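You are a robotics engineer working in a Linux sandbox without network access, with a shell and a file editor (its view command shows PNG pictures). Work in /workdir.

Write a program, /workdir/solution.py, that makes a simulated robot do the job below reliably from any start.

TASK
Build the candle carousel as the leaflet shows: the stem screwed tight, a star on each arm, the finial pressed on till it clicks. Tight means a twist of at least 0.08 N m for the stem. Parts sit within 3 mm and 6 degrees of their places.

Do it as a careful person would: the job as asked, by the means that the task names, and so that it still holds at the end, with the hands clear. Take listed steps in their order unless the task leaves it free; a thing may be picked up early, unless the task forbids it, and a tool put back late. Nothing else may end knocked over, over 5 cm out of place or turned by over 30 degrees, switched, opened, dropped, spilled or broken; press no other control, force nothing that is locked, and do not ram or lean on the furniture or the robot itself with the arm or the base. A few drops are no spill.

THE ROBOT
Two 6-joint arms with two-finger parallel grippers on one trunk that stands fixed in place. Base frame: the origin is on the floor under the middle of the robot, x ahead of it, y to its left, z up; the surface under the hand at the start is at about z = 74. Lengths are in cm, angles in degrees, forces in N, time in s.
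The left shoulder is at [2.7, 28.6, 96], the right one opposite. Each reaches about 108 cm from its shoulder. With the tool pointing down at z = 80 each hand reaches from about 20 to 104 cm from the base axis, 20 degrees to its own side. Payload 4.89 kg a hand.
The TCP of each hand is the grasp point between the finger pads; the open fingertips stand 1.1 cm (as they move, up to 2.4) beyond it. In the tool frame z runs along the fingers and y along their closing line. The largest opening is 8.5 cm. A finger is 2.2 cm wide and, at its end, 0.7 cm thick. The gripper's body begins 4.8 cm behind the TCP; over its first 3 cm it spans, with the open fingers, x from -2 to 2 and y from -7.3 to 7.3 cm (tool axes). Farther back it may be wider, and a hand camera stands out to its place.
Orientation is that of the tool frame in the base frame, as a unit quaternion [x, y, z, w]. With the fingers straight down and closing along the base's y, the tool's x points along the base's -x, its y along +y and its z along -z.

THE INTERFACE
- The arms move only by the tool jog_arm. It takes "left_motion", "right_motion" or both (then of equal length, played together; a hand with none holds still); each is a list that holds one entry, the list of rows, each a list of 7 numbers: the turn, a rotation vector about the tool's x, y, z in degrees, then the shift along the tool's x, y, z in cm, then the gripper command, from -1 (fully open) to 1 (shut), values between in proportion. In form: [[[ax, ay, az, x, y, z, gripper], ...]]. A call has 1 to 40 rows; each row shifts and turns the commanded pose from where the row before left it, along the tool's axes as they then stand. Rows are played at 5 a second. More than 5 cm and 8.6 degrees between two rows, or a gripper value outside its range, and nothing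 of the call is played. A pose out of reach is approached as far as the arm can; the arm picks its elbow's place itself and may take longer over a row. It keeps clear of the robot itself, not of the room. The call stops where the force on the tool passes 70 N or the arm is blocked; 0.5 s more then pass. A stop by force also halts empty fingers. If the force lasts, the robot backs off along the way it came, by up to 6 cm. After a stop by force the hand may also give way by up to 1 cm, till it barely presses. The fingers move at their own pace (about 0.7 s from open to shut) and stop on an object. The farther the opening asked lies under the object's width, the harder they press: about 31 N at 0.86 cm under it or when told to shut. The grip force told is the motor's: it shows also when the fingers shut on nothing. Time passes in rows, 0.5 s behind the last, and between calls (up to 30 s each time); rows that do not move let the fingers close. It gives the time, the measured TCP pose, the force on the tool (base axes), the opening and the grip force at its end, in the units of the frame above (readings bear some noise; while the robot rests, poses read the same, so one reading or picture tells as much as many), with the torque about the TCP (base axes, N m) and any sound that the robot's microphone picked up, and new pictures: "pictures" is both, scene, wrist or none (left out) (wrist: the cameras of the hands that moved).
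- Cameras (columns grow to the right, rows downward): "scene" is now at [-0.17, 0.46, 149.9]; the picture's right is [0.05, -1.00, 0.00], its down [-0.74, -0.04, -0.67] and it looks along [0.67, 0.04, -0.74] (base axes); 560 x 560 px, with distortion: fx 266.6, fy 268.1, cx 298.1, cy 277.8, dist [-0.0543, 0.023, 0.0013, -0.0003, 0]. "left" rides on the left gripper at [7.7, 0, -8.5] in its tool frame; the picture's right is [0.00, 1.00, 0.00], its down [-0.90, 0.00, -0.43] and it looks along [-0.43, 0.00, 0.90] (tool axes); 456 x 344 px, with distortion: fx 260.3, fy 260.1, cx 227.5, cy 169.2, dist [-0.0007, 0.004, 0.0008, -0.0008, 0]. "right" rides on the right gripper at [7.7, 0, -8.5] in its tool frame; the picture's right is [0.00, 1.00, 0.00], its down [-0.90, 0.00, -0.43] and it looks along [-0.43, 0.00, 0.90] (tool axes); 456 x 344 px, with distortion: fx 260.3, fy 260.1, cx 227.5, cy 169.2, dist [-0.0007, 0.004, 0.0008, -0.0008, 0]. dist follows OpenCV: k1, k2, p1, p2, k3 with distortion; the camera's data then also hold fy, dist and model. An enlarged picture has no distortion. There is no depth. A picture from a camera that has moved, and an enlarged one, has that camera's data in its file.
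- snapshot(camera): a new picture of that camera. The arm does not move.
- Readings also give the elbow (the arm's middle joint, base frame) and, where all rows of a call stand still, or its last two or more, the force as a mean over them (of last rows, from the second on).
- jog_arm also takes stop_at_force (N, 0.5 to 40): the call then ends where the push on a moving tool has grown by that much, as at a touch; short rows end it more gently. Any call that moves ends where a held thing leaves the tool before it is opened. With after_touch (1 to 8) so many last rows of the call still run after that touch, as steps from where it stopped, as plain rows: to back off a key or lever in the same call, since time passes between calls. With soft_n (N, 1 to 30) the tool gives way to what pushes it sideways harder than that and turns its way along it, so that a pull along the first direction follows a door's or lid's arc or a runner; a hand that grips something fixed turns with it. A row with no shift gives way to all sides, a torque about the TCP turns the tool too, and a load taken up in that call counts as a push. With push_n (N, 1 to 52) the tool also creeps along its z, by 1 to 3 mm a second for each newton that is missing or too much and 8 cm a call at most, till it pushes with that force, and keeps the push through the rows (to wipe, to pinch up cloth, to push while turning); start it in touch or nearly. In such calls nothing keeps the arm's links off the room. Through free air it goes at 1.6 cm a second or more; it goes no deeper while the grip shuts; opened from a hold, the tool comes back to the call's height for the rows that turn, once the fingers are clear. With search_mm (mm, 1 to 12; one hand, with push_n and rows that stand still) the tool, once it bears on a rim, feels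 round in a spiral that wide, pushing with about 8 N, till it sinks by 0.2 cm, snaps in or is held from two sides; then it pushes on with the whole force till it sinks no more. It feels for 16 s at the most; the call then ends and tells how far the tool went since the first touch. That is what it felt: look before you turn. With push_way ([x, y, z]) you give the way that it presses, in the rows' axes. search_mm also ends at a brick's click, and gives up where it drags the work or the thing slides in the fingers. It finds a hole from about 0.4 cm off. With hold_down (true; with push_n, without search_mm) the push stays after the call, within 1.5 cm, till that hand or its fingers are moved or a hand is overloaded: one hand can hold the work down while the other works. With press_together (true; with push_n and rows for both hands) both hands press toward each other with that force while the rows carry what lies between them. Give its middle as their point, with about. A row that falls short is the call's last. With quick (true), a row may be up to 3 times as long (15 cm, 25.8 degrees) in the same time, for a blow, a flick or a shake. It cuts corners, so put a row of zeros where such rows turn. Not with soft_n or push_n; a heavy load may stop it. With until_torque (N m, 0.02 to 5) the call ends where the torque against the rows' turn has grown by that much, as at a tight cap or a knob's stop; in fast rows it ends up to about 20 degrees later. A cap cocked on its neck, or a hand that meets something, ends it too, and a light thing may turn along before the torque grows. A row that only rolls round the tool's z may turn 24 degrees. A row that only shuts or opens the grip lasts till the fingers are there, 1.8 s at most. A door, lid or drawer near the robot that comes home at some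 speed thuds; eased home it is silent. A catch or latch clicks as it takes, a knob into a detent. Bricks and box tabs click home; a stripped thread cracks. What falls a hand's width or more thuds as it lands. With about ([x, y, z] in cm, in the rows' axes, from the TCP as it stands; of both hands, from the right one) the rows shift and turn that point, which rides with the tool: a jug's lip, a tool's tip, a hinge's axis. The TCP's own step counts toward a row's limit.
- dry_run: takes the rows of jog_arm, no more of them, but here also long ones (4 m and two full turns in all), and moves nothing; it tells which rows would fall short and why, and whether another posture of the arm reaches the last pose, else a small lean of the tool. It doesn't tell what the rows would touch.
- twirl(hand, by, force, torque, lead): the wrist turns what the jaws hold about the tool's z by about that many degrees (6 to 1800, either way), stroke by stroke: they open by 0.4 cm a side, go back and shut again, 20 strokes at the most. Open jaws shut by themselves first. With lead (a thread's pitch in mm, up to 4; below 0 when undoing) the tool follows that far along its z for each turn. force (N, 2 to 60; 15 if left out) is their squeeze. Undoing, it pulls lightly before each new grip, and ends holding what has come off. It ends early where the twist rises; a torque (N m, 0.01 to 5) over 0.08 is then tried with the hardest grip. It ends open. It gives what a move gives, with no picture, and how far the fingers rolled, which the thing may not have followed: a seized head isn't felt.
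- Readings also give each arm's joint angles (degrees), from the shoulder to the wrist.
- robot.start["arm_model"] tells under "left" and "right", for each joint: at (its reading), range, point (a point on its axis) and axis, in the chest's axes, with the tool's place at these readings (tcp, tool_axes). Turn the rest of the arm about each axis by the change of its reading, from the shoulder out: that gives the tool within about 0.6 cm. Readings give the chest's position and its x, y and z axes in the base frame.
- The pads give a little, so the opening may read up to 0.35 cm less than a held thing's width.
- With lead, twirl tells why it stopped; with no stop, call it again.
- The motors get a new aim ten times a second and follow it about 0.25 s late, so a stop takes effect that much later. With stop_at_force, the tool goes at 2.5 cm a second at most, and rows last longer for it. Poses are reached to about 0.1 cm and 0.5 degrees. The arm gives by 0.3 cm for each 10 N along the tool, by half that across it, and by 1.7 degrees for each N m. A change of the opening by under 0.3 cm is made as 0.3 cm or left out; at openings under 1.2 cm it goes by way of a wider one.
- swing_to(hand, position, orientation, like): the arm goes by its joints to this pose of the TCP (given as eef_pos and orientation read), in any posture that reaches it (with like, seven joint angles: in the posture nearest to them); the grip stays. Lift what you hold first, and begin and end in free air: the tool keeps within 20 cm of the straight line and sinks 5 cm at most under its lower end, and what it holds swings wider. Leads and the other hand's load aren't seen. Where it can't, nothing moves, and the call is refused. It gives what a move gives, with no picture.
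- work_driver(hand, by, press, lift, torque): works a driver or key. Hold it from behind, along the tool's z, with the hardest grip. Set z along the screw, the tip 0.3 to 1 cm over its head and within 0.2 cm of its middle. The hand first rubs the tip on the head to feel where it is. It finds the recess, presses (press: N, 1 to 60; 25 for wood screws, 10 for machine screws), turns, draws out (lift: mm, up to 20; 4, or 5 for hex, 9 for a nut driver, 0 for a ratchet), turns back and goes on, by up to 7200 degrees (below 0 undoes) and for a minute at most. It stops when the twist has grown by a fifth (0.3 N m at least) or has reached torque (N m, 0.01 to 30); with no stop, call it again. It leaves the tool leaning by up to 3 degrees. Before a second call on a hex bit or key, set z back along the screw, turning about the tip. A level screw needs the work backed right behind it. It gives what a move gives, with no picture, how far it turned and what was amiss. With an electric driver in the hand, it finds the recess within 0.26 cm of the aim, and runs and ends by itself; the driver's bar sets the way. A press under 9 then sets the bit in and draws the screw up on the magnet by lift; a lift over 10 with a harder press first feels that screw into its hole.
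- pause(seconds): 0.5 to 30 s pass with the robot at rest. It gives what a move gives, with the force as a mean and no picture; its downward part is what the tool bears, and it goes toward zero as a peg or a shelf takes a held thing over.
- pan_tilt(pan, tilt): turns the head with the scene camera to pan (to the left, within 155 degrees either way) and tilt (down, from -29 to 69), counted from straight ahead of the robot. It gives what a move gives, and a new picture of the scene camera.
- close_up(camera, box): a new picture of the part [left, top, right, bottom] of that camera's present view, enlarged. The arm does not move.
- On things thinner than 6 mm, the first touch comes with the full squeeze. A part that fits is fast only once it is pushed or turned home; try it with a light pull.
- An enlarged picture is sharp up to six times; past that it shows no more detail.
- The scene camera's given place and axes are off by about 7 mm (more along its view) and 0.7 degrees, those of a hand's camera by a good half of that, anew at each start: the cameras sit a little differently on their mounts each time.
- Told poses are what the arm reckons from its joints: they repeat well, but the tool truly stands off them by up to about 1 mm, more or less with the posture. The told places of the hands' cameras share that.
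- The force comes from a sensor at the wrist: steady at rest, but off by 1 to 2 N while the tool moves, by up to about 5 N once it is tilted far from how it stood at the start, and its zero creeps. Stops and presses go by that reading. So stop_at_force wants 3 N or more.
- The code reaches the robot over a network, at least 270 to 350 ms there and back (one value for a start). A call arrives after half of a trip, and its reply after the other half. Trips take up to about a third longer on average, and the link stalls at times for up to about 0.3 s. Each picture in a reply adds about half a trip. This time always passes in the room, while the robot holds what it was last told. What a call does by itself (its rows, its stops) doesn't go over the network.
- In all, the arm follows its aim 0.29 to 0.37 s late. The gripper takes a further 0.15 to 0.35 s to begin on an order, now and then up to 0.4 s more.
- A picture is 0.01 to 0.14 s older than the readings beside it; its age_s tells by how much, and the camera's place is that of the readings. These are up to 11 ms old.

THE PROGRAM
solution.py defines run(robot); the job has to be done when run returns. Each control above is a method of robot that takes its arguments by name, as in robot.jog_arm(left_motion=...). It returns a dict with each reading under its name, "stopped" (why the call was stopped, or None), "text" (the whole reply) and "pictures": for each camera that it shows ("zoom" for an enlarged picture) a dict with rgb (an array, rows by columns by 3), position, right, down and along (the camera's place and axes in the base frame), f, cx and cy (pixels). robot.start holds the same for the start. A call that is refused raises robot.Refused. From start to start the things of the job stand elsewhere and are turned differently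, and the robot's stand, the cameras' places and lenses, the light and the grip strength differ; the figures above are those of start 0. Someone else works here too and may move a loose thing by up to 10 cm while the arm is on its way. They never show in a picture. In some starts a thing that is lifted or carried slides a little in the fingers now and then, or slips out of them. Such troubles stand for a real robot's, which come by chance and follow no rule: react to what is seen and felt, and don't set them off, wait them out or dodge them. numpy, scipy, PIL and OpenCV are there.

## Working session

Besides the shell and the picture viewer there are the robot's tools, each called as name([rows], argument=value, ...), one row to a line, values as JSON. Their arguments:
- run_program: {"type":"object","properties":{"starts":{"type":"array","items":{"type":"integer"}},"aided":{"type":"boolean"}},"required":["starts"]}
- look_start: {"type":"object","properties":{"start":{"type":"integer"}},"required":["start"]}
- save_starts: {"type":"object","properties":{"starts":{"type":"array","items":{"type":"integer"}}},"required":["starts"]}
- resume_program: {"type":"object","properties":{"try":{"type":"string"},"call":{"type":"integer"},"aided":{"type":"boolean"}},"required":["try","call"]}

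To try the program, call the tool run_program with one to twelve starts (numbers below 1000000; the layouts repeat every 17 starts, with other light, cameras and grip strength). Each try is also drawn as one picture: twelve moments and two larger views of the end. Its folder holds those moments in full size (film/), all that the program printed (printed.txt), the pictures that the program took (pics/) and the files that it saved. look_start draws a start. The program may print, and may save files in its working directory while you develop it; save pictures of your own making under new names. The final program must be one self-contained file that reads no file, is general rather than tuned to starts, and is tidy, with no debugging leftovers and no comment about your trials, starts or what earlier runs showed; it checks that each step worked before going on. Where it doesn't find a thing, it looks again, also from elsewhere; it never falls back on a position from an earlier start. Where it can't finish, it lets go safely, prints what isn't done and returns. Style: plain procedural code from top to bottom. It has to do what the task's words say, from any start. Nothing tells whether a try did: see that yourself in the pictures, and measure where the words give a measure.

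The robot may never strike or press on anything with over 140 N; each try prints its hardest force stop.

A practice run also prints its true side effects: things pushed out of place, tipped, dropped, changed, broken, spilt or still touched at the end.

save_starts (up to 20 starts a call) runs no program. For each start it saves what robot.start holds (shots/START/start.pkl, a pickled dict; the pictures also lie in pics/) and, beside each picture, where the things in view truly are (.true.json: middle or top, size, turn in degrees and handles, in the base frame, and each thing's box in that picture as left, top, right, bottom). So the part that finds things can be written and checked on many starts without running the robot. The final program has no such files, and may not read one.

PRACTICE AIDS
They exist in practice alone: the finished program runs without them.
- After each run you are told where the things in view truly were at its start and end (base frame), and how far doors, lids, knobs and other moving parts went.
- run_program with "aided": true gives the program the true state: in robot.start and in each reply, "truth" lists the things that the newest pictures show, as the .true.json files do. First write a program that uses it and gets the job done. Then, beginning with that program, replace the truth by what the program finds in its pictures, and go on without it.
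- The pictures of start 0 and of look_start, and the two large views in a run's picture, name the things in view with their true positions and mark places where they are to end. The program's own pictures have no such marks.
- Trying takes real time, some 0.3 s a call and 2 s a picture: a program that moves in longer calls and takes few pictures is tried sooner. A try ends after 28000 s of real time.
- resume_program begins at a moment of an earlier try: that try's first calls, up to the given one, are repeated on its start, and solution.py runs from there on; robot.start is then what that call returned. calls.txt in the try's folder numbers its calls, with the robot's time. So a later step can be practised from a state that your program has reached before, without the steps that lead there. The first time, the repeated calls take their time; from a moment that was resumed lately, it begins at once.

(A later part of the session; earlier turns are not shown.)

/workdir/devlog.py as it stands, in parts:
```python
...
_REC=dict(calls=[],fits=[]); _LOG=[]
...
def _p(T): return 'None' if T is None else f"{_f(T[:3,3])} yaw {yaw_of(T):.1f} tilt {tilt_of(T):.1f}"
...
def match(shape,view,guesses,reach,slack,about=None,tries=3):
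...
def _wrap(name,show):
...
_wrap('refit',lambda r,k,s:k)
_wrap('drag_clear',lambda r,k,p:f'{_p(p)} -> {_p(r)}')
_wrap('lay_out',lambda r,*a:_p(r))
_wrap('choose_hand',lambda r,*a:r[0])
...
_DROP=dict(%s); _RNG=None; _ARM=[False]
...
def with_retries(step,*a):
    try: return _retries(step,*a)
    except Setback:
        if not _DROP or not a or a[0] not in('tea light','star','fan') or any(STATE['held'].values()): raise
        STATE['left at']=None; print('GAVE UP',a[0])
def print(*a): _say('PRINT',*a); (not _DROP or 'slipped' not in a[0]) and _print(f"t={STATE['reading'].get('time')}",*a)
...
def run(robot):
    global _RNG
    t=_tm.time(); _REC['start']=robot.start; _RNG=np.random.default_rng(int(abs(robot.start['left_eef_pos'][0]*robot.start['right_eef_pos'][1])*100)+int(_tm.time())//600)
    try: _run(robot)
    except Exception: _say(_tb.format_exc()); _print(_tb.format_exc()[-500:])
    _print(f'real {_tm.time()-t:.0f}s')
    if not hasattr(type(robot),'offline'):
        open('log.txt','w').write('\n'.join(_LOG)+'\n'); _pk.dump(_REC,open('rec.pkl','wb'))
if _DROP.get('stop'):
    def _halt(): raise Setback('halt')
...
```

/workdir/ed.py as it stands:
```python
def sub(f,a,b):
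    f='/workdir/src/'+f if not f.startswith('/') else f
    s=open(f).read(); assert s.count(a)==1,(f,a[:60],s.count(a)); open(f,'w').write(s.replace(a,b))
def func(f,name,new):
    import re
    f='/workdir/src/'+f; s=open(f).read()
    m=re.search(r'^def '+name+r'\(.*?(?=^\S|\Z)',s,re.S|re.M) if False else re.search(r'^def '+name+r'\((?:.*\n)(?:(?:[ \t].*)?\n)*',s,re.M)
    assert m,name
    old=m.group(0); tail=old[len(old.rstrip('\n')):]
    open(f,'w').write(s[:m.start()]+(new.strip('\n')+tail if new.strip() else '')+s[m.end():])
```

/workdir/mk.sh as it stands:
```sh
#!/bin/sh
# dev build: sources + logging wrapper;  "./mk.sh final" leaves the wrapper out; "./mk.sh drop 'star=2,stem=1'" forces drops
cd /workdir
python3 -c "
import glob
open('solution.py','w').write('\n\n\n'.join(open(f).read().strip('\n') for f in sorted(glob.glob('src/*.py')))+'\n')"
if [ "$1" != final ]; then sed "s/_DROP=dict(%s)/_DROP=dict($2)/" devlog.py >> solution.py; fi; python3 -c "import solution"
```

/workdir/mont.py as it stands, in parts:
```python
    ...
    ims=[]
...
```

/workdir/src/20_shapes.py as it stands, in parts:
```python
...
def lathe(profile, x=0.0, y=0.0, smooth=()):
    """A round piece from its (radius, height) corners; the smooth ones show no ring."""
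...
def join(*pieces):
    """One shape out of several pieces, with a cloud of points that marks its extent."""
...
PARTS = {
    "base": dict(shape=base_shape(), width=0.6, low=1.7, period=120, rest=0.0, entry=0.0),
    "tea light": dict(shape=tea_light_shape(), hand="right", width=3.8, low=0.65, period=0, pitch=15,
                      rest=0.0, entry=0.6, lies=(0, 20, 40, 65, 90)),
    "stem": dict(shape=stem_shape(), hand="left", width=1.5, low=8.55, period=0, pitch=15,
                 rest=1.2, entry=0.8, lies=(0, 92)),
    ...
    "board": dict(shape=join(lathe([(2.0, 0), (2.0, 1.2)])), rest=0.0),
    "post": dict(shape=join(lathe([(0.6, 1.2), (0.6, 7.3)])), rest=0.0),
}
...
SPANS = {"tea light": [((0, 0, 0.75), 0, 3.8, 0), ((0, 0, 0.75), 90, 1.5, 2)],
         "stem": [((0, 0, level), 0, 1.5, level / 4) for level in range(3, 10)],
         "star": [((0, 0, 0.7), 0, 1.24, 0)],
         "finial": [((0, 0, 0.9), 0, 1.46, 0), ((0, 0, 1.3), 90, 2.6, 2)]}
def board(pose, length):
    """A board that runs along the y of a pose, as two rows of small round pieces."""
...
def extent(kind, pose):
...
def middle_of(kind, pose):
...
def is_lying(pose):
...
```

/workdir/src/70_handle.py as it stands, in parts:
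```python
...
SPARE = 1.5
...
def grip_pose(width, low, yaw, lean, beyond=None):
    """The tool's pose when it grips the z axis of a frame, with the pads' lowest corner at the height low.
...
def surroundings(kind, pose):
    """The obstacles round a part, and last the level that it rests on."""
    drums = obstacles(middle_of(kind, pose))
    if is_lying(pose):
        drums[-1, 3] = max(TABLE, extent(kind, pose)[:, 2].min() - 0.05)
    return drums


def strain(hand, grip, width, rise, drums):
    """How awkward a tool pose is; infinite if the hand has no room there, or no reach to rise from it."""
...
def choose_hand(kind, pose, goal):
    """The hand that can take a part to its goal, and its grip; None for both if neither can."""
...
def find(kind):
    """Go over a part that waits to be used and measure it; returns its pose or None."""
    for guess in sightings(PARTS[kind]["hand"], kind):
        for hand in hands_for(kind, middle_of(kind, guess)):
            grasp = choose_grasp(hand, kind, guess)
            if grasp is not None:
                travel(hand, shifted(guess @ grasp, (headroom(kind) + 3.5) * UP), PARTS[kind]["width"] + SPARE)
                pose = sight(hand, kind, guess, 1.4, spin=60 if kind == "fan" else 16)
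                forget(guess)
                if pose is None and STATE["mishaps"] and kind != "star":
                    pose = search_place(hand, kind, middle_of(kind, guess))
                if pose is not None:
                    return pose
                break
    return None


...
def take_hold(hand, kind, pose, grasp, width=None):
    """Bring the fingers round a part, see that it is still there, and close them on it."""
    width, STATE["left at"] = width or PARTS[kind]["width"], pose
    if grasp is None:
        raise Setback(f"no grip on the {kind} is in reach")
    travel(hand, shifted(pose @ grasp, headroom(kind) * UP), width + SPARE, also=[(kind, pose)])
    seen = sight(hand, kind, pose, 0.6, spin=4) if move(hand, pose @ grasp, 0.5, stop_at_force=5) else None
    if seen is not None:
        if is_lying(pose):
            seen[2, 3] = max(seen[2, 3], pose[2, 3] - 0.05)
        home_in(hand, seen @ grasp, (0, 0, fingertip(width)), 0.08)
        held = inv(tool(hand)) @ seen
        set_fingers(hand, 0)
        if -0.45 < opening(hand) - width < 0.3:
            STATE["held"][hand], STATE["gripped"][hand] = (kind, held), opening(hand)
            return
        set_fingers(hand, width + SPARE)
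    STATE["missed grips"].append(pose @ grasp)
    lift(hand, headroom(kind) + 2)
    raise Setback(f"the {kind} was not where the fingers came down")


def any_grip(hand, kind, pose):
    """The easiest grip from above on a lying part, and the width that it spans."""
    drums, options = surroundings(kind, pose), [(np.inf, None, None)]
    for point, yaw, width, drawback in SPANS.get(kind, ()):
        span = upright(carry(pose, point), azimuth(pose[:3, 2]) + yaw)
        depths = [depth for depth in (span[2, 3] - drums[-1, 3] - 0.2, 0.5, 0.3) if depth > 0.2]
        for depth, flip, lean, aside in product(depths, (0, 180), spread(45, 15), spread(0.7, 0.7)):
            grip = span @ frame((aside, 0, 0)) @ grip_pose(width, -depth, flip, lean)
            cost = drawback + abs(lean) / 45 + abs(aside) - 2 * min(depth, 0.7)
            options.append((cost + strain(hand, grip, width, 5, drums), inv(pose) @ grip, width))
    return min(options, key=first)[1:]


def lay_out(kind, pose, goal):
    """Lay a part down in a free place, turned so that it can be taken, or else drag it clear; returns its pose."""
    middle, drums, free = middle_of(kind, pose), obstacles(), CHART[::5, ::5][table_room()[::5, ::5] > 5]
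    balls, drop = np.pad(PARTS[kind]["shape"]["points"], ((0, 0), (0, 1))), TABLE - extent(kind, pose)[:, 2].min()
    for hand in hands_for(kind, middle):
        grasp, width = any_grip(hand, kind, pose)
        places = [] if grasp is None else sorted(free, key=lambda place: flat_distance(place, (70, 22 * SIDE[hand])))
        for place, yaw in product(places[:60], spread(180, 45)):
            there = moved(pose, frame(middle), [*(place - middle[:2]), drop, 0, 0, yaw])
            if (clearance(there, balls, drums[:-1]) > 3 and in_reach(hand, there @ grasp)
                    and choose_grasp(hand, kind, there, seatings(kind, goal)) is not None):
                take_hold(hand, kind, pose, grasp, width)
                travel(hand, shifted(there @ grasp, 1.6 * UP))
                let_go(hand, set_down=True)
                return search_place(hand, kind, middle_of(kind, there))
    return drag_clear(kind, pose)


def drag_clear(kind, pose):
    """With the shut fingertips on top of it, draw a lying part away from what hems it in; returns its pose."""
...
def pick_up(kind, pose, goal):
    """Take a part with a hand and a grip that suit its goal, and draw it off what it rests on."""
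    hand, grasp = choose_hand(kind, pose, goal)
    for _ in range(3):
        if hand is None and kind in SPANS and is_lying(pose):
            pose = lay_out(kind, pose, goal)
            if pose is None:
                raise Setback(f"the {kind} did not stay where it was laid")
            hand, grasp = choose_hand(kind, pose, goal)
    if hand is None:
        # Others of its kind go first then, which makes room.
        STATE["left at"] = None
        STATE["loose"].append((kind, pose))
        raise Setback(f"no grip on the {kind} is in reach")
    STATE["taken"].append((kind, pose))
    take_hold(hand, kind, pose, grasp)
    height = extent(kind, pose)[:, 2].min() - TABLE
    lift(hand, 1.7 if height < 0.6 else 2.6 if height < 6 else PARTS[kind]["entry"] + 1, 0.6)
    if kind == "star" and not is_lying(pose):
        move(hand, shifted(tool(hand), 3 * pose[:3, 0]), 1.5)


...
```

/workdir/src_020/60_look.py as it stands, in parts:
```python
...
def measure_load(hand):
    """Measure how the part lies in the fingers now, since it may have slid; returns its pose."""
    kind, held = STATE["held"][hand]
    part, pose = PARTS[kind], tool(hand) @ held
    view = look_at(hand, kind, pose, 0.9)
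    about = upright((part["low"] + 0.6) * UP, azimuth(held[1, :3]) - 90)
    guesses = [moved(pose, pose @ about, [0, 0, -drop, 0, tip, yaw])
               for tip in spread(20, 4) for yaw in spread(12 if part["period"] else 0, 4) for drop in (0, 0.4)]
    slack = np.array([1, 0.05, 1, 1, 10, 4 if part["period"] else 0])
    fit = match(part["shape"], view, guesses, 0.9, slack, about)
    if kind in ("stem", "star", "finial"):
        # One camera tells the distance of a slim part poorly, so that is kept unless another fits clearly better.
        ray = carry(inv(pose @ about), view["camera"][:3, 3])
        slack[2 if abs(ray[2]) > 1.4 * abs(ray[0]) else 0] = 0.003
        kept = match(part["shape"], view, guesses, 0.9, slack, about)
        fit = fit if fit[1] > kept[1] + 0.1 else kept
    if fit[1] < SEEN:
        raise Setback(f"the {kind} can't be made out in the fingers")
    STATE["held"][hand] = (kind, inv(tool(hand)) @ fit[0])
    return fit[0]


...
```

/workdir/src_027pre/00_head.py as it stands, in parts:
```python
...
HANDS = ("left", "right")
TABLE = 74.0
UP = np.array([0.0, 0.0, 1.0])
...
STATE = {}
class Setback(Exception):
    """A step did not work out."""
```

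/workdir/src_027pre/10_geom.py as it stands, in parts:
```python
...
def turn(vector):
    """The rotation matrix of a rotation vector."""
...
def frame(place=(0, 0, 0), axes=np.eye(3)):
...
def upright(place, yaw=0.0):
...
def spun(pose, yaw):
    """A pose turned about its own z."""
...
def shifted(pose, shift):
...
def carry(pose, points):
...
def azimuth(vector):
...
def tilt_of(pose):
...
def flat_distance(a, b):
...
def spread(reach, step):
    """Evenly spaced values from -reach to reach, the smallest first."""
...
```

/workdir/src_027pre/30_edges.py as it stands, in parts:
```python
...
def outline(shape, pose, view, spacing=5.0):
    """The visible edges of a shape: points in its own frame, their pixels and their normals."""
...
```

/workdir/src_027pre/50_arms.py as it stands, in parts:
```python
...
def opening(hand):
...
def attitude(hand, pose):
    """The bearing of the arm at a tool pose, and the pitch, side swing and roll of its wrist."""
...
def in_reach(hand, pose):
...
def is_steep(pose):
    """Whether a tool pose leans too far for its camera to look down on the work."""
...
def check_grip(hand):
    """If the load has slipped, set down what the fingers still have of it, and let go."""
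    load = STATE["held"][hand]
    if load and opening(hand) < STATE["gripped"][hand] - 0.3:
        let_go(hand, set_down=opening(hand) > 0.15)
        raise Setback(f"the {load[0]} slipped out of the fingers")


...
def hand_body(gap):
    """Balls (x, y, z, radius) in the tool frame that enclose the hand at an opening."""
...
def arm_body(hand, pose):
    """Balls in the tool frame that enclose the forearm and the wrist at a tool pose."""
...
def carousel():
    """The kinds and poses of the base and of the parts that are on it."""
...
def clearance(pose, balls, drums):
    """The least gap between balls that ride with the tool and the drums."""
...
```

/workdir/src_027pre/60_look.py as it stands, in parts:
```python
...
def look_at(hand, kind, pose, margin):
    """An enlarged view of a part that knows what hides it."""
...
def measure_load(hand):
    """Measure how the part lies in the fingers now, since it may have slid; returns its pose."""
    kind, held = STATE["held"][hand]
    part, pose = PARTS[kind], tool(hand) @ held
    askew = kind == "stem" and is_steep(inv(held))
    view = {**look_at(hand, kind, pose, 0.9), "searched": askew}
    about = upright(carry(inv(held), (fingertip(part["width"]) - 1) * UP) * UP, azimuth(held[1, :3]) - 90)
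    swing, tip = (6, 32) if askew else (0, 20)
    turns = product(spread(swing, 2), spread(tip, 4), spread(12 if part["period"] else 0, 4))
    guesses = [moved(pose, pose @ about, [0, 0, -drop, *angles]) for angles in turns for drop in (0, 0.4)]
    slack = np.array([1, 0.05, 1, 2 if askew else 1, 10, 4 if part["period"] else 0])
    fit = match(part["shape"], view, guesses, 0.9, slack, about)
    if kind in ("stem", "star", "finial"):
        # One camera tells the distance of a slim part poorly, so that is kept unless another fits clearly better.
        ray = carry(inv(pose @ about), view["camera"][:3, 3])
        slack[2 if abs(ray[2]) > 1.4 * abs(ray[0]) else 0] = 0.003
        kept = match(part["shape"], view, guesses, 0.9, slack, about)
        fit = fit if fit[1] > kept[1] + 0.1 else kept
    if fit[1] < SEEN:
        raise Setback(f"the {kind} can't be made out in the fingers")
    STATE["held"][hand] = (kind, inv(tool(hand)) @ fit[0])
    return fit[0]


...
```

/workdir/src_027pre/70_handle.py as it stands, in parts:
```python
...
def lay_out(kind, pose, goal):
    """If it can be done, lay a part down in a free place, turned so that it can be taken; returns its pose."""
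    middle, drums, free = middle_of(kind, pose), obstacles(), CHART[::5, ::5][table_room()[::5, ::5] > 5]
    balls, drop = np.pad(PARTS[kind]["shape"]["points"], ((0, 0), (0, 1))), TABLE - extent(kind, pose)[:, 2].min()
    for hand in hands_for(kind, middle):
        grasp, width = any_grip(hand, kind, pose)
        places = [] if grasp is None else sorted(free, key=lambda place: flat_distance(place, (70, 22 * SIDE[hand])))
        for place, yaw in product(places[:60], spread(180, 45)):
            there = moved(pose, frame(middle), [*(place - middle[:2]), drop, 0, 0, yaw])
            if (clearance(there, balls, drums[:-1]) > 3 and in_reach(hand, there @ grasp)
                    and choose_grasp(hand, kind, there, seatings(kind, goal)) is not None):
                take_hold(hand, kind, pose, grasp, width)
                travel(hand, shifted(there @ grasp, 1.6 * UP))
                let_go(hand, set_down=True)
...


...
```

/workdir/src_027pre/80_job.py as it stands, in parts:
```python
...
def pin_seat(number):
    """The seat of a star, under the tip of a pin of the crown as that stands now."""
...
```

View /workdir/v/show.png

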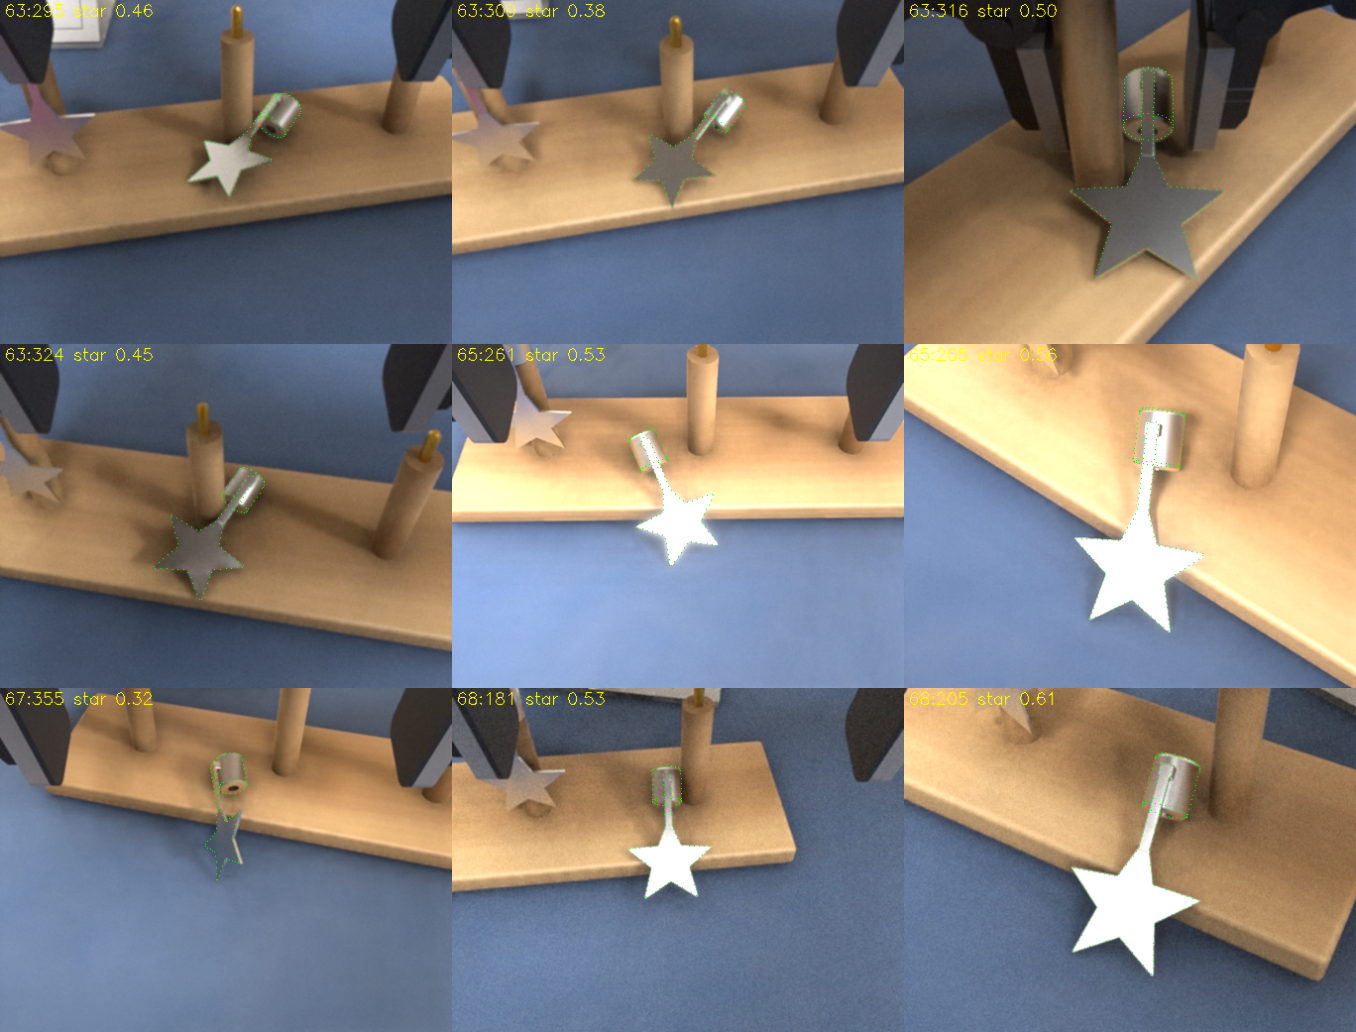

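```bash
cd /workdir
python3 - <<'EOF'
from ed import *
func('50_arms.py','obstacles','''
def is_gone(kind, pose):
    """Whether a thing that was spotted on the table is known to have been taken from there."""
    if kind == "base":
        return STATE["base"] is not None and flat_distance(pose[:3, 3], STATE["base"][:3, 3]) < 2
    return kind == "star" and any(norm((pose - taken)[:3, 3]) < 2 for _, taken in STATE["taken"])


def obstacles(clear_of=None, also=()):
    """The things on the table as drums (x, y, radius, top), save those that enclose clear_of; last the table."""
    drums, loose = [], [thing for thing in STATE["loose"] if not is_gone(*thing)]
    for kind, pose in [*loose, *STATE["peg board"], *carousel(), *also]:
        points, middle = extent(kind, pose), middle_of(kind, pose)
        own = [(*middle[:2], norm(points[:, :2] - middle[:2], axis=1).max(), points[:, 2].max())]
        if kind in ("base", "board"):
            own = [(*carry(pose, (x, y, 0))[:2], radius, pose[2, 3] + top)
                   for x, y, _, radius, _, top in PARTS[kind]["shape"]["solids"]]
        # A post or a hanging star stays in the way of what lies at its foot.
        foot = TABLE + 4 if kind in ("post", "star") and not is_lying(pose) else points[:, 2].min() - 3
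        if clear_of is not None and clear_of[2] > foot:
            margin = 1.8 if kind == "post" else 0
            own = [drum for drum in own if flat_distance(drum, clear_of) > drum[2] + margin or drum[3] < clear_of[2]]
        drums += own
    return np.array(drums + [(0, 0, 1000, TABLE)])
''')
func('70_handle.py','any_grip','''
def span_grips(kind, pose, floor):
    """The grips from above across the spans of a lying part: their cost, the tool's pose and the width."""
    for point, yaw, width, drawback in SPANS[kind]:
        span = upright(carry(pose, point), azimuth(pose[:3, 2]) + yaw)
        depths = [depth for depth in (span[2, 3] - floor - 0.2, 0.5, 0.3) if depth > 0.2]
        for depth, flip, lean, aside in product(depths, (0, 180), spread(45, 15), spread(0.7, 0.7)):
            yield (drawback + abs(lean) / 45 + abs(aside) - 2 * min(depth, 0.7),
                   span @ frame((aside, 0, 0)) @ grip_pose(width, -depth, flip, lean), width)


def strap_grips(pose):
    """Likewise the grips with the corners of the pads on the strap of a star that lies face up."""
    for along, roll, flip, lean, side in product((-0.85, -1.1), spread(15, 15), (0, 180), (15, 25, 35, 45), (1, -1)):
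        strap = pose @ frame((0.92, 0, along), turn([0, 0, roll]) @ turn([0, 90, 0]))
        yield 3 + abs(roll) / 30 + abs(lean - 35) / 30, strap @ grip_pose(0.28, -0.4, flip, side * lean), 0.28


def any_grip(hand, kind, pose):
    """The easiest grip from above on a lying part, and the width that it spans."""
    drums = surroundings(kind, pose)
    grips = [*span_grips(kind, pose, drums[-1, 3]), *(strap_grips(pose) if kind == "star" and pose[2, 0] > 0.5 else ())]
    options = [(cost + strain(hand, grip, width, 5, drums), inv(pose) @ grip, width) for cost, grip, width in grips]
    return min([(np.inf, None, None)] + options, key=first)[1:]
''')
EOF
cat > t_cases.py <<'EOF'
"""dev: collect lying-star poses near the stand -> cases.pkl"""
from ld import *
import re
cases=[]
for d in sorted(glob.glob('/workdir/runs/02[0-9]_start*')+glob.glob('/workdir/runs/03[0-9]_start*')):
    try: L=open(d+'/log.txt').read().split('\n')
    except Exception: continue
    rec=None; stars=None
    for i,l in enumerate(L):
        if '] survey' in l:
            s=re.findall(r'sta\((\S+) (\S+)\)',l)
            if len(s)>=3: stars=np.array(s[:3],float)
        m=re.match(r'\[(\d+)\|.*\] search_place \((\S+) (\S+) (\S+)\) yaw \S+ tilt (\S+)',l)
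        if m and 'search_place star' in L[i-1] and stars is not None and float(m.group(5))>25:
            p=np.array(m.group(2,3,4),float)
            if np.min(norm(stars-p[:2],axis=1))>8.5: continue
            if any(c['run']==d[-11:] and norm(c['pose'][:3,3]-p)<0.5 for c in cases): continue
            rec=rec or pickle.load(open(d+'/rec.pkl','rb'))
            f=[f for f in rec['fits'] if f['call']==int(m.group(1)) and f['by']=='search_place'][-1]
            pose=f['pose'].copy(); pose[:3,3]=p
            cases.append(dict(run=d[-11:],call=int(m.group(1)),pose=pose,stars=stars))
pickle.dump(cases,open('cases.pkl','wb')); print(len(cases))
EOF
python3 t_cases.py
cat > t_strap.py <<'EOF'
from ld import *
def setup(c,hanging=()):
    st=c['stars']; P=upright([*st[1],TABLE],azimuth(st[0]-st[2])-90)
    if P[0,0]>0: P=spun(P,180)
    STATE.update({'loose':board(P,22)+[('post',P@frame((0,y,0))) for y in(7,0,-7)]+[('star',P@frame((0,y,6.3))) for y in hanging],
      'peg board':[],'base':upright((71,-2,74),0),'built':[('stem',frame(1.6*UP)),('crown',upright(11.6*UP,60))],'taken':[],'missed grips':[],'held':dict.fromkeys(HANDS)})
    return P
if __name__=='__main__':
  for c in pickle.load(open('cases.pkl','rb')):
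    P=setup(c); pose=c['pose']; rel=inv(P)@pose; t=time.time()
    h=choose_hand('star',pose,pin_seat(0))[0]
    g,w=any_grip('right','star',pose)
    print(c['run'],c['call'],'rel',carry(rel,(0,0,.7)),'axis',round(azimuth(rel[:3,2])),'tilt',round(tilt_of(pose)),'up',round(pose[2,0],2),'|',h,w,'' if g is None else attitude('right',pose@g).round(),f'{time.time()-t:.1f}s')
EOF
python3 t_strap.py
```

```text
29
/020_start8 751 rel [-3.69 10.09 -0.84] axis 89 tilt 89 up 0.49 | None None  0.1s
021_start14 236 rel [ 5.87 -9.33  0.99] axis -80 tilt 91 up -1.0 | right 1.24 [ 14.   6. -45.  82.] 0.1s
024_start35 306 rel [-1.39 -5.33  8.98] axis 99 tilt 92 up -0.63 | None None  0.1s
024_start37 237 rel [-2.94 10.78  4.53] axis 89 tilt 86 up -0.46 | right 1.24 [-15.   0.  15. -89.] 0.7s
025_start54 176 rel [-1.17  9.6   1.86] axis 146 tilt 78 up 0.9 | None 1.24 [-10.   0.   0. -38.] 0.2s
026_start56 362 rel [ 4.75 -0.97  0.81] axis 130 tilt 71 up 0.95 | None 0.28 [ 11. -26. -37. -51.] 0.1s
026_start56 382 rel [5.12 0.72 0.71] axis 72 tilt 82 up 0.82 | None 0.28 [ -8. -35.  24.  87.] 0.2s
026_start56 518 rel [4.82 1.3  0.68] axis 75 tilt 85 up 0.79 | None 0.28 [-10. -37.  29. -90.] 0.2s
026_start56 537 rel [4.45 2.39 0.77] axis -91 tilt 102 up 0.6 | None None  0.1s
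026_start56 574 rel [4.44 2.51 0.75] axis 89 tilt 78 up 0.9 | None 0.28 [-10. -16.  27. -74.] 0.2s
026_start56 595 rel [ 3.84 -4.8   1.86] axis -117 tilt 87 up -0.9 | None 1.24 [ 2.  0.  0. 63.] 0.1s
026_start56 719 rel [4.34 2.16 0.71] axis -85 tilt 102 up -0.71 | None None  0.1s
026_start57 282 rel [  2.85 -14.82   0.94] axis -163 tilt 93 up -1.0 | None 1.24 [ 5.  0.  0. 17.] 0.1s
026_start59 301 rel [ 5.47 -2.62  0.79] axis 168 tilt 71 up 0.95 | None 1.24 [  9. -39. -24. -26.] 0.1s
026_start62 282 rel [4.24 3.24 0.62] axis 75 tilt 86 up 0.77 | None None  0.1s
028_start63 237 rel [8.08 0.54 0.79] axis -66 tilt 72 up 0.95 | right 1.24 [ -1.  -0.   0. -55.] 0.8s
028_start63 299 rel [-0.92  2.01  1.87] axis 137 tilt 76 up 0.94 | right 1.24 [ -1.   0.   0. -32.] 0.1s
028_start64 169 rel [ 1.03 -1.36  1.8 ] axis -103 tilt 81 up 0.91 | right None  0.1s
028_start64 232 rel [ 8.77 -8.4   0.94] axis 3 tilt 91 up -1.0 | right 1.24 [2. 0. 0. 7.] 0.2s
028_start64 324 rel [-5.2   3.7   0.62] axis -139 tilt 89 up 1.0 | None 1.24 [-11. -17.  25.  54.] 0.1s
028_start64 334 rel [-6.13  4.2   0.72] axis -131 tilt 106 up 0.08 | None 1.24 [-12. -13.  27.  64.] 0.1s
028_start64 344 rel [-7.    5.18  0.94] axis -97 tilt 93 up -1.0 | None None  0.0s
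028_start65 265 rel [ 0.86 -2.75  2.01] axis -154 tilt 59 up 0.85 | None 0.28 [ -3. -18.  -1.  23.] 0.1s
028_start66 181 rel [8.58 5.88 1.01] axis -6 tilt 92 up -1.0 | right 1.24 [-6. -0.  0. -2.] 0.2s
028_start67 203 rel [ 5.62 11.27  0.89] axis 143 tilt 93 up -1.0 | None 1.24 [  2. -31. -34. -43.] 0.1s
028_start67 359 rel [ 1.58 -2.27  1.94] axis -158 tilt 74 up 0.38 | None None  0.0s
028_start68 185 rel [0.23 5.62 2.1 ] axis 176 tilt 64 up 0.9 | None 0.28 [ -2. -11.   3.   4.] 0.1s
028_start68 205 rel [0.64 5.41 2.14] axis -169 tilt 58 up 0.84 | None 0.28 [-0. -8. -1. 15.] 0.1s
028_start68 296 rel [ 2.39 -9.27  2.07] axis -133 tilt 61 up 0.87 | None 0.28 [  3. -38.  25.  37.] 0.1s
```

```bash
cd /workdir && cat > t_dbg.py <<'EOF'
from t_strap import *
C={(c['run'][-2:],c['call']):c for c in pickle.load(open('cases.pkl','rb'))}
for key in [('62',282),('64',169),('68',205)]:
    c=C[key]; P=setup(c); pose=c['pose']; drums=surroundings('star',pose); print(key,pose[:3,3],pose[:3,0],pose[:3,2],drums[-1])
    rows=[]
    for cost,g,w in strap_grips(pose):
        b=np.vstack([hand_body(w+SPARE),hand_body(w)])
        rows.append((in_reach('right',g) and in_reach('right',shifted(g,5*UP)),round(clearance(g,b,drums[-1:]),2),round(clearance(g,b,drums[:22]),2),round(clearance(g,b,drums[22:25]),2),round(clearance(g,arm_body('right',g),drums),1),attitude('right',g).round(),round(cost,1)))
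    for r in sorted(rows,key=lambda r:(-r[0],-min(r[1:4])))[:6]: print('  ',r)
EOF
python3 t_dbg.py
python3 - <<'EOF'
import re,glob,collections
H=collections.defaultdict(list)
for f in glob.glob('/workdir/runs/02[1-9]*/log.txt'):
    L=open(f).read().split('\n')
    for i,l in enumerate(L):
        m=re.search(r'set_fingers 0.0 -> ([\d.]+)',l)
        if m and 'home_in' in ''.join(L[i-2:i]):
            k=[re.search(r'sight (tea light|\w+) .*tilt (\d+)',x) for x in L[i-8:i]]; k=[x for x in k if x]
            if k: H[k[-1].group(1),int(k[-1].group(2))>25].append(float(m.group(1)))
for k,v in sorted(H.items()): print(k,sorted(collections.Counter(round(x*20)/20 for x in v).items()))
EOF
```

```text
('62', 282) [ 89.62 -34.28  74.58] [-0.61  0.2   0.77] [-0.24 -0.97  0.06] [   0.    0. 1000.   74.]
('base', False) [(0.5, 17), (0.55, 47), (0.6, 6)]
('crown', False) [(0.0, 13), (1.45, 3), (1.5, 34), (1.55, 11), (1.6, 12)]
('fan', False) [(0.0, 10), (1.45, 3), (1.5, 31), (1.55, 6), (1.6, 4)]
('finial', False) [(0.0, 10), (1.4, 4), (1.45, 37)]
('finial', True) [(1.45, 4), (2.6, 1)]
('star', False) [(0.0, 29), (1.1, 1), (1.15, 49), (1.2, 52), (1.25, 38), (1.5, 2), (1.55, 1)]
('star', True) [(0.0, 3), (0.3, 1), (1.15, 4), (1.2, 6), (1.25, 11), (1.45, 1), (2.05, 1), (5.15, 1)]
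('stem', False) [(0.0, 25), (0.45, 1), (0.5, 7), (0.55, 2), (0.85, 1), (1.45, 37), (1.5, 112)]
('stem', True) [(1.45, 14), (1.5, 16), (2.1, 1), (2.15, 1)]
('tea light', False) [(0.0, 26), (3.75, 127), (3.8, 102)]
('tea light', True) [(3.75, 1)]Traceback (most recent call last):
  File "/workdir/t_dbg.py", line 9, in <module>
    for r in sorted(rows,key=lambda r:(-r[0],-min(r[1:4])))[:6]: print('  ',r)
             ~~~~~~^^^^^^^^^^^^^^^^^^^^^^^^^^^^^^^^^^^^^^^^
  File "/workdir/t_dbg.py", line 9, in <lambda>
    for r in sorted(rows,key=lambda r:(-r[0],-min(r[1:4])))[:6]: print('  ',r)
                                       ^^^^^
TypeError: The numpy boolean negative, the `-` operator, is not supported, use the `~` operator or the logical_not function instead.
```

```bash
cd /workdir && sed -i 's/(-r\[0\],/(not r[0],/' t_dbg.py && python3 t_dbg.py
```

```text
('62', 282) [ 89.62 -34.28  74.58] [-0.61  0.2   0.77] [-0.24 -0.97  0.06] [   0.    0. 1000.   74.]
   (np.True_, 0.05, 0.16, 2.85, 5.6, array([-16., -36.,  43.,  95.]), np.float64(3.3))
   (np.True_, 0.05, 0.16, 2.85, 5.6, array([-16., -36.,  43., -85.]), np.float64(3.3))
   (np.True_, 0.04, 0.14, 2.7, 7.2, array([-13., -39.,  32.,  92.]), np.float64(3.0))
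   (np.True_, 0.04, 0.14, 2.7, 7.2, array([-13., -39.,  32., -88.]), np.float64(3.0))
   (np.True_, 0.04, 0.12, 2.74, 5.6, array([-16., -36.,  43.,  95.]), np.float64(3.3))
   (np.True_, 0.04, 0.12, 2.74, 5.6, array([-16., -36.,  43., -85.]), np.float64(3.3))
('64', 169) [ 93.55 -32.23  75.69] [-0.4  -0.09  0.91] [0.13 0.98 0.16] [   0.      0.   1000.     75.07]
   (np.True_, 0.12, -0.01, 0.06, 4.8, array([-16., -36.,  47., -88.]), np.float64(3.5))
   (np.True_, 0.12, -0.01, 0.06, 4.8, array([-16., -36.,  47.,  92.]), np.float64(3.5))
   (np.True_, 0.08, -0.04, 0.09, 4.8, array([-16., -36.,  47., -88.]), np.float64(3.5))
   (np.True_, 0.08, -0.04, 0.09, 4.8, array([-16., -36.,  47.,  92.]), np.float64(3.5))
   (np.True_, 0.09, -0.04, -0.06, 6.8, array([-13., -38.,  36., -91.]), np.float64(3.8))
   (np.True_, 0.09, -0.04, -0.06, 6.8, array([-13., -38.,  36.,  89.]), np.float64(3.8))
('68', 205) [ 93.33 -29.21  75.77] [-0.53 -0.09  0.84] [0.81 0.24 0.53] [   0.      0.   1000.     74.21]
   (np.True_, 1.39, 0.41, 0.64, 19.4, array([  -0.,   -8.,   -1., -165.]), np.float64(3.3))
   (np.True_, 1.39, 0.41, 0.64, 19.4, array([-0., -8., -1., 15.]), np.float64(3.3))
   (np.True_, 1.26, 0.32, 0.85, 19.3, array([  -0.,   -8.,   -1., -165.]), np.float64(3.3))
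   (np.True_, 1.26, 0.32, 0.85, 19.3, array([-0., -8., -1., 15.]), np.float64(3.3))
   (np.True_, 1.24, 0.26, 0.42, 19.2, array([  -4.,   -3.,   12., -154.]), np.float64(3.8))
   (np.True_, 1.24, 0.26, 0.42, 19.2, array([-4., -3., 12., 26.]), np.float64(3.8))
```

```bash
cd /workdir && python3 - <<'EOF'
from ed import *
func('70_handle.py','drag_clear','')
sub('70_handle.py','''    return drag_clear(kind, pose)
''','''    return pose
''')
sub('70_handle.py','''"""Lay a part down in a free place, turned so that it can be taken, or else drag it clear; returns its pose."""''','''"""If it can be done, lay a part down in a free place, turned so that it can be taken; returns its pose."""''')
sub('70_handle.py','''    for _ in range(3):
        if hand is None and kind in SPANS and is_lying(pose):
            pose = lay_out(kind, pose, goal)
            if pose is None:
                raise Setback(f"the {kind} did not stay where it was laid")
            hand, grasp = choose_hand(kind, pose, goal)
''','''    if hand is None and kind in SPANS and is_lying(pose):
        pose = lay_out(kind, pose, goal)
        if pose is None:
            raise Setback(f"the {kind} did not stay where it was laid")
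        hand, grasp = choose_hand(kind, pose, goal)
''')
sub('70_handle.py','''                take_hold(hand, kind, pose, grasp, width)
''','''                STATE["taken"].append((kind, pose))
                take_hold(hand, kind, pose, grasp, width)
''')
func('70_handle.py','strap_grips','''
def strap_grips(pose):
    """Likewise the grips with the corners of the pads on the strap of a star that lies face up."""
    leans = (15, -15, 25, -25, 35, -35, 45, -45)
    for along, roll, depth, flip, lean in product((-0.85, -1.1), spread(15, 15), (0.4, 0.3), (0, 180), leans):
        strap = pose @ frame((0.92, 0, along), turn([0, 0, roll]) @ turn([0, 90, 0]))
        yield (5 + abs(roll) / 30 + abs(abs(lean) - 35) / 30 - 5 * depth,
               strap @ grip_pose(0.28, -depth, flip, lean), 0.28)
''')
sub('70_handle.py','''if -0.45 < opening(hand) - width < 0.3:''','''if max(width - 0.45, 0.1) < opening(hand) < width + 0.3:''')
sub('50_arms.py','''if load and opening(hand) < STATE["gripped"][hand] - 0.3:''','''if load and opening(hand) < max(STATE["gripped"][hand] - 0.3, 0.1):''')
sub('20_shapes.py','''lathe([(0.6, 1.2), (0.6, 7.3)])''','''lathe([(0.85, 1.2), (0.85, 7.3)])''')
s=open('devlog.py').read().replace("_wrap('drag_clear',lambda r,k,p:f'{_p(p)} -> {_p(r)}')\n",''); open('devlog.py','w').write(s)
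EOF
python3 t_strap.py | cut -c5-; ./lg.sh 028_start66 293 345 150
```

```text
_start8 751 rel [-3.69 10.09 -0.84] axis 89 tilt 89 up 0.49 | None None  0.1s
start14 236 rel [ 5.87 -9.33  0.99] axis -80 tilt 91 up -1.0 | right 1.24 [ 14.   6. -45.  82.] 0.1s
start35 306 rel [-1.39 -5.33  8.98] axis 99 tilt 92 up -0.63 | None None  0.1s
start37 237 rel [-2.94 10.78  4.53] axis 89 tilt 86 up -0.46 | right 1.24 [-15.   0.  15. -89.] 0.6s
start54 176 rel [-1.17  9.6   1.86] axis 146 tilt 78 up 0.9 | None 1.24 [-10.   0.   0. -38.] 0.2s
start56 362 rel [ 4.75 -0.97  0.81] axis 130 tilt 71 up 0.95 | None 0.28 [ 11. -26. -37. -51.] 0.2s
start56 382 rel [5.12 0.72 0.71] axis 72 tilt 82 up 0.82 | None 0.28 [ -8. -35.  24.  87.] 0.2s
start56 518 rel [4.82 1.3  0.68] axis 75 tilt 85 up 0.79 | None 0.28 [-10. -37.  29. -90.] 0.2s
start56 537 rel [4.45 2.39 0.77] axis -91 tilt 102 up 0.6 | None None  0.1s
start56 574 rel [4.44 2.51 0.75] axis 89 tilt 78 up 0.9 | None 0.28 [-10. -16.  27. -74.] 0.2s
start56 595 rel [ 3.84 -4.8   1.86] axis -117 tilt 87 up -0.9 | None 1.24 [ 2.  0.  0. 63.] 0.1s
start56 719 rel [4.34 2.16 0.71] axis -85 tilt 102 up -0.71 | None None  0.1s
start57 282 rel [  2.85 -14.82   0.94] axis -163 tilt 93 up -1.0 | None 1.24 [ 5.  0.  0. 17.] 0.1s
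start59 301 rel [ 5.47 -2.62  0.79] axis 168 tilt 71 up 0.95 | None 1.24 [  9. -39. -24. -26.] 0.2s
start62 282 rel [4.24 3.24 0.62] axis 75 tilt 86 up 0.77 | None 0.28 [ 11. -20. -51.  63.] 0.2s
start63 237 rel [8.08 0.54 0.79] axis -66 tilt 72 up 0.95 | right 1.24 [ -1.  -0.   0. -55.] 0.8s
start63 299 rel [-0.92  2.01  1.87] axis 137 tilt 76 up 0.94 | None None  0.1s
start64 169 rel [ 1.03 -1.36  1.8 ] axis -103 tilt 81 up 0.91 | None None  0.1s
start64 232 rel [ 8.77 -8.4   0.94] axis 3 tilt 91 up -1.0 | right 1.24 [2. 0. 0. 7.] 0.2s
start64 324 rel [-5.2   3.7   0.62] axis -139 tilt 89 up 1.0 | None 1.24 [-11. -17.  25.  54.] 0.1s
start64 334 rel [-6.13  4.2   0.72] axis -131 tilt 106 up 0.08 | None 1.24 [-12. -13.  27.  64.] 0.1s
start64 344 rel [-7.    5.18  0.94] axis -97 tilt 93 up -1.0 | None None  0.0s
start65 265 rel [ 0.86 -2.75  2.01] axis -154 tilt 59 up 0.85 | None 0.28 [  3. -11. -19.  12.] 0.1s
start66 181 rel [8.58 5.88 1.01] axis -6 tilt 92 up -1.0 | right 1.24 [-6. -0.  0. -2.] 0.2s
start67 203 rel [ 5.62 11.27  0.89] axis 143 tilt 93 up -1.0 | None 1.24 [  2. -31. -34. -43.] 0.1s
start67 359 rel [ 1.58 -2.27  1.94] axis -158 tilt 74 up 0.38 | None None  0.0s
start68 185 rel [0.23 5.62 2.1 ] axis 176 tilt 64 up 0.9 | None 0.28 [ -2. -11.   3.   4.] 0.1s
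start68 205 rel [0.64 5.41 2.14] axis -169 tilt 58 up 0.84 | None 0.28 [-0. -8. -1. 15.] 0.1s
start68 296 rel [ 2.39 -9.27  2.07] axis -133 tilt 61 up 0.87 | None 0.28 [ 14. -13. -14.  26.] 0.2s
[293] recognise star 0.60 (85.46 -18.44 75.06) yaw -54.9 tilt 91.9
[293] recognise star 0.58 (85.46 -18.44 75.06) yaw -53.6 tilt 91.9
[295] recognise star 0.56 (85.61 -18.33 74.97) yaw -19.8 tilt 91.2
[295] recognise star 0.49 (85.48 -18.43 75.18) yaw -62.8 tilt 91.1
[295] search_place star 0.60 (85.46 -18.44 75.06) yaw -54.1 tilt 91.9
[295] search_place star 0.56 (85.60 -18.33 74.97) yaw -20.8 tilt 91.2
[295] search_place (85.42 -18.43 75.12) yaw -38.2 tilt 91.6 right
[295] is_seated star False d (9.63 -12.08 -10.88) tilt 91.6 dyaw 5.0
[295] choose_grasp star att (21 18 -44 65) lean 45
[295] choose_hand right
[298] sight star 0.56 (85.48 -18.44 75.09) yaw -39.9 tilt 91.5
[299] home_in miss (0.047 0.017 -0.033)
[300] set_fingers 0.0 -> 1.22 F(0.9 -2.9 0.1)
[304] sight crown 0.54 (71.21 -2.01 85.74) yaw 77.0 tilt 2.7
[307] measure_load star 0.57 (75.84 -6.32 92.66) yaw -41.4 tilt 1.2
[307] measure_load star 0.57 (75.88 -6.36 92.65) yaw -41.3 tilt 0.9
[309] home_in miss (-0.018 0.007 0.019)
[310] jog_arm r (74.55 -5.13 88.48) F (-0.4 0.7 1.6) gap 1.22 stop 19
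[311] measure_load star 0.33 (76.26 -6.71 85.65) yaw -44.1 tilt 6.9
[311] measure_load star 0.31 (75.83 -6.35 85.79) yaw -42.8 tilt 0.1
[311] PRINT Setback: the star can't be made out in the fingers.
[314] sight crown 0.53 (71.15 -2.02 85.75) yaw 77.8 tilt 1.3
[317] measure_load star 0.58 (75.81 -6.21 92.58) yaw -42.4 tilt 0.2
[317] measure_load star 0.58 (75.86 -6.25 92.57) yaw -42.6 tilt 0.2
[321] home_in miss (-0.023 -0.004 -0.106)
[322] jog_arm r (74.56 -5.13 88.47) F (-0.7 0.5 1.5) gap 1.22 stop 20
[323] measure_load star 0.25 (75.37 -5.80 85.91) yaw -42.7 tilt 8.0
[323] measure_load star 0.27 (75.69 -6.14 85.84) yaw -45.9 tilt 8.7
[323] PRINT Setback: the star can't be made out in the fingers.
[326] sight crown 0.54 (71.15 -2.09 85.72) yaw 78.5 tilt 2.4
[329] measure_load star 0.56 (75.85 -6.16 92.65) yaw -40.7 tilt 1.2
[329] measure_load star 0.56 (75.90 -6.20 92.64) yaw -40.7 tilt 1.0
[331] home_in miss (0.002 -0.001 -0.053)
[332] jog_arm r (74.55 -5.10 88.48) F (-0.9 0.9 1.6) gap 1.22 stop 20
[333] measure_load star 0.31 (76.71 -6.96 85.74) yaw -41.3 tilt 0.8
[333] measure_load star 0.16 (75.52 -6.03 85.58) yaw -28.4 tilt 16.2
[333] PRINT Setback: the star can't be made out in the fingers.
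[336] sight crown 0.52 (71.17 -2.02 85.70) yaw 78.3 tilt 1.1
[339] measure_load star 0.62 (75.85 -6.30 92.51) yaw -28.2 tilt 1.8
[339] measure_load star 0.62 (75.84 -6.29 92.51) yaw -28.1 tilt 1.7
[344] home_in miss (-0.011 0.005 -0.005)
[345] jog_arm r (74.83 -4.76 89.06) F (-0.5 -0.9 0.5) gap 1.15 stop 14
```

```bash
cd /workdir && python3 t_m.py 028/66:307 028/66:311 028/66:323 && python3 - <<'EOF'
from ed import *
sub('/workdir/devlog.py',"""        if not _DROP or not a or""","""        if not _DROP or _DROP.get('quit') or not a or""")
sub('/workdir/devlog.py',"""if _DROP.get('stop'):""","""if _DROP.get('quit'):
    _ret=retrieve; _N=[0]
    def retrieve(k,g):
        r=_ret(k,g); _N[0]+=r is None
        if _N[0]>=2: raise KeyError('not found twice')
        return r
if _DROP.get('stop'):""")
sub('/workdir/devlog.py',"""    t=_tm.time(); _REC['start']=robot.start;""","""    if _DROP.get('quit'): _N[0]=0
    t=_tm.time(); _REC['start']=robot.start;""")
EOF
./mk.sh drop "lift=0.1,star=3,p=1,to=4,quit=1,stop='place_fan'" && awk 'length>120' src/*.py
```

```text
(no output)
```

View /workdir/v/show.png

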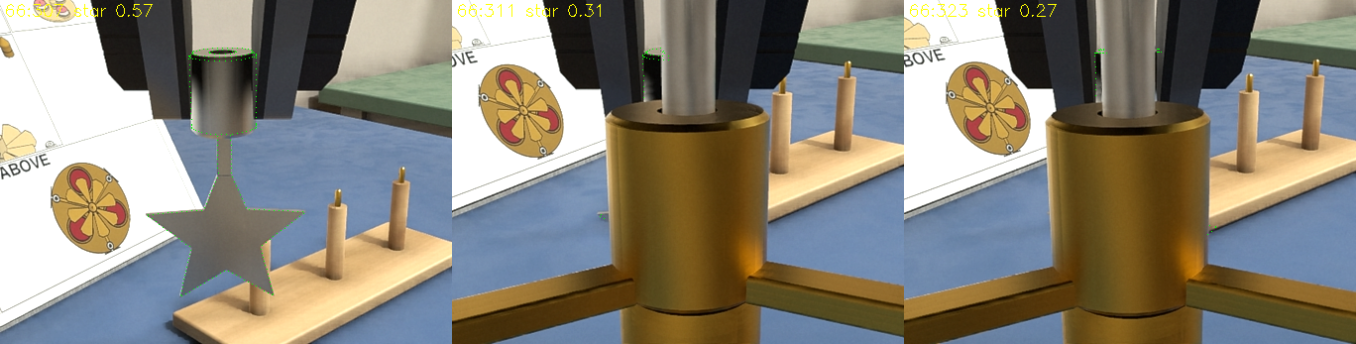

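```bash
cd /workdir && cat > t_vis.py <<'EOF'
from ld import *
import collections
H=collections.defaultdict(list)
for d in sorted(glob.glob('/workdir/runs/02[68]_start*')):
    rec=pickle.load(open(d+'/rec.pkl','rb')); seen=set()
    for f in rec['fits'][::-1]:
        if f['by']!='measure_load' or f['call'] in seen: continue
        seen.add(f['call']); p=rec['calls'][f['call']-1][2]['pictures']['zoom']
        v={'rgb':p['rgb'],'camera':f['camera'],'f':p['f'],'middle':np.array([p['cx'],p['cy']]),'boxes':f['boxes'],'screens':f['screens'],'searched':False}
        H[f['kind']].append((len(outline(PARTS[f['kind']]['shape'],f['guess'],v)[0]),round(f['score'],2),d[-2:],f['call']))
for k,v in H.items(): print(k,len(v),sorted(v)[:7],'median',np.median([x[0] for x in v]))
EOF
python3 t_vis.py
```

```text
finial 26 [(197, 0.52, '55', 442), (197, 0.53, '55', 452), (197, 0.54, '55', 435), (197, 0.54, '55', 447), (197, 0.57, '56', 810), (198, 0.57, '56', 803), (199, 0.49, '62', 701)] median 226.0
fan 10 [(469, 0.66, '58', 2005), (479, 0.67, '58', 1998), (479, 0.67, '59', 415), (491, 0.67, '59', 408), (492, 0.72, '55', 394), (498, 0.69, '62', 660), (507, 0.69, '56', 764)] median 495.0
star 73 [(40, 0.27, '66', 323), (42, 0.16, '66', 333), (43, 0.31, '66', 311), (69, 0.45, '57', 312), (106, 0.46, '67', 238), (201, 0.63, '64', 186), (212, 0.4, '63', 349)] median 292.0
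crown 30 [(199, 0.51, '58', 692), (208, 0.58, '67', 156), (211, 0.58, '58', 689), (212, 0.55, '58', 684), (213, 0.58, '58', 677), (219, 0.64, '67', 152), (237, 0.68, '65', 140)] median 263.0
stem 46 [(175, 0.56, '56', 249), (175, 0.57, '56', 166), (175, 0.57, '56', 240), (175, 0.58, '56', 155), (175, 0.58, '56', 179), (175, 0.58, '56', 231), (175, 0.59, '56', 146)] median 208.0
tea light 90 [(330, 0.74, '58', 359), (330, 0.75, '58', 594), (330, 0.79, '60', 47), (332, 0.73, '65', 85), (334, 0.67, '68', 94), (334, 0.69, '59', 102), (334, 0.72, '65', 66)] median 365.0
```

```bash
cd /workdir && python3 - <<'EOF'
from ed import *
sub('60_look.py','''    askew = kind == "stem" and is_steep(inv(held))
    view = {**look_at(hand, kind, pose, 0.9), "searched": askew}
''','''    view = look_at(hand, kind, pose, 0.9)
    if len(outline(part["shape"], pose, view)[0]) < 90:
        # The carousel hides most of it, so the last measure stands.
        return pose
    view["searched"] = askew = kind == "stem" and is_steep(inv(held))
''')
EOF
./mk.sh drop "lift=0.1,star=3,p=1,to=4,quit=1,stop='place_fan'" && awk 'length>120' src/*.py
```

```text
(no output)
```

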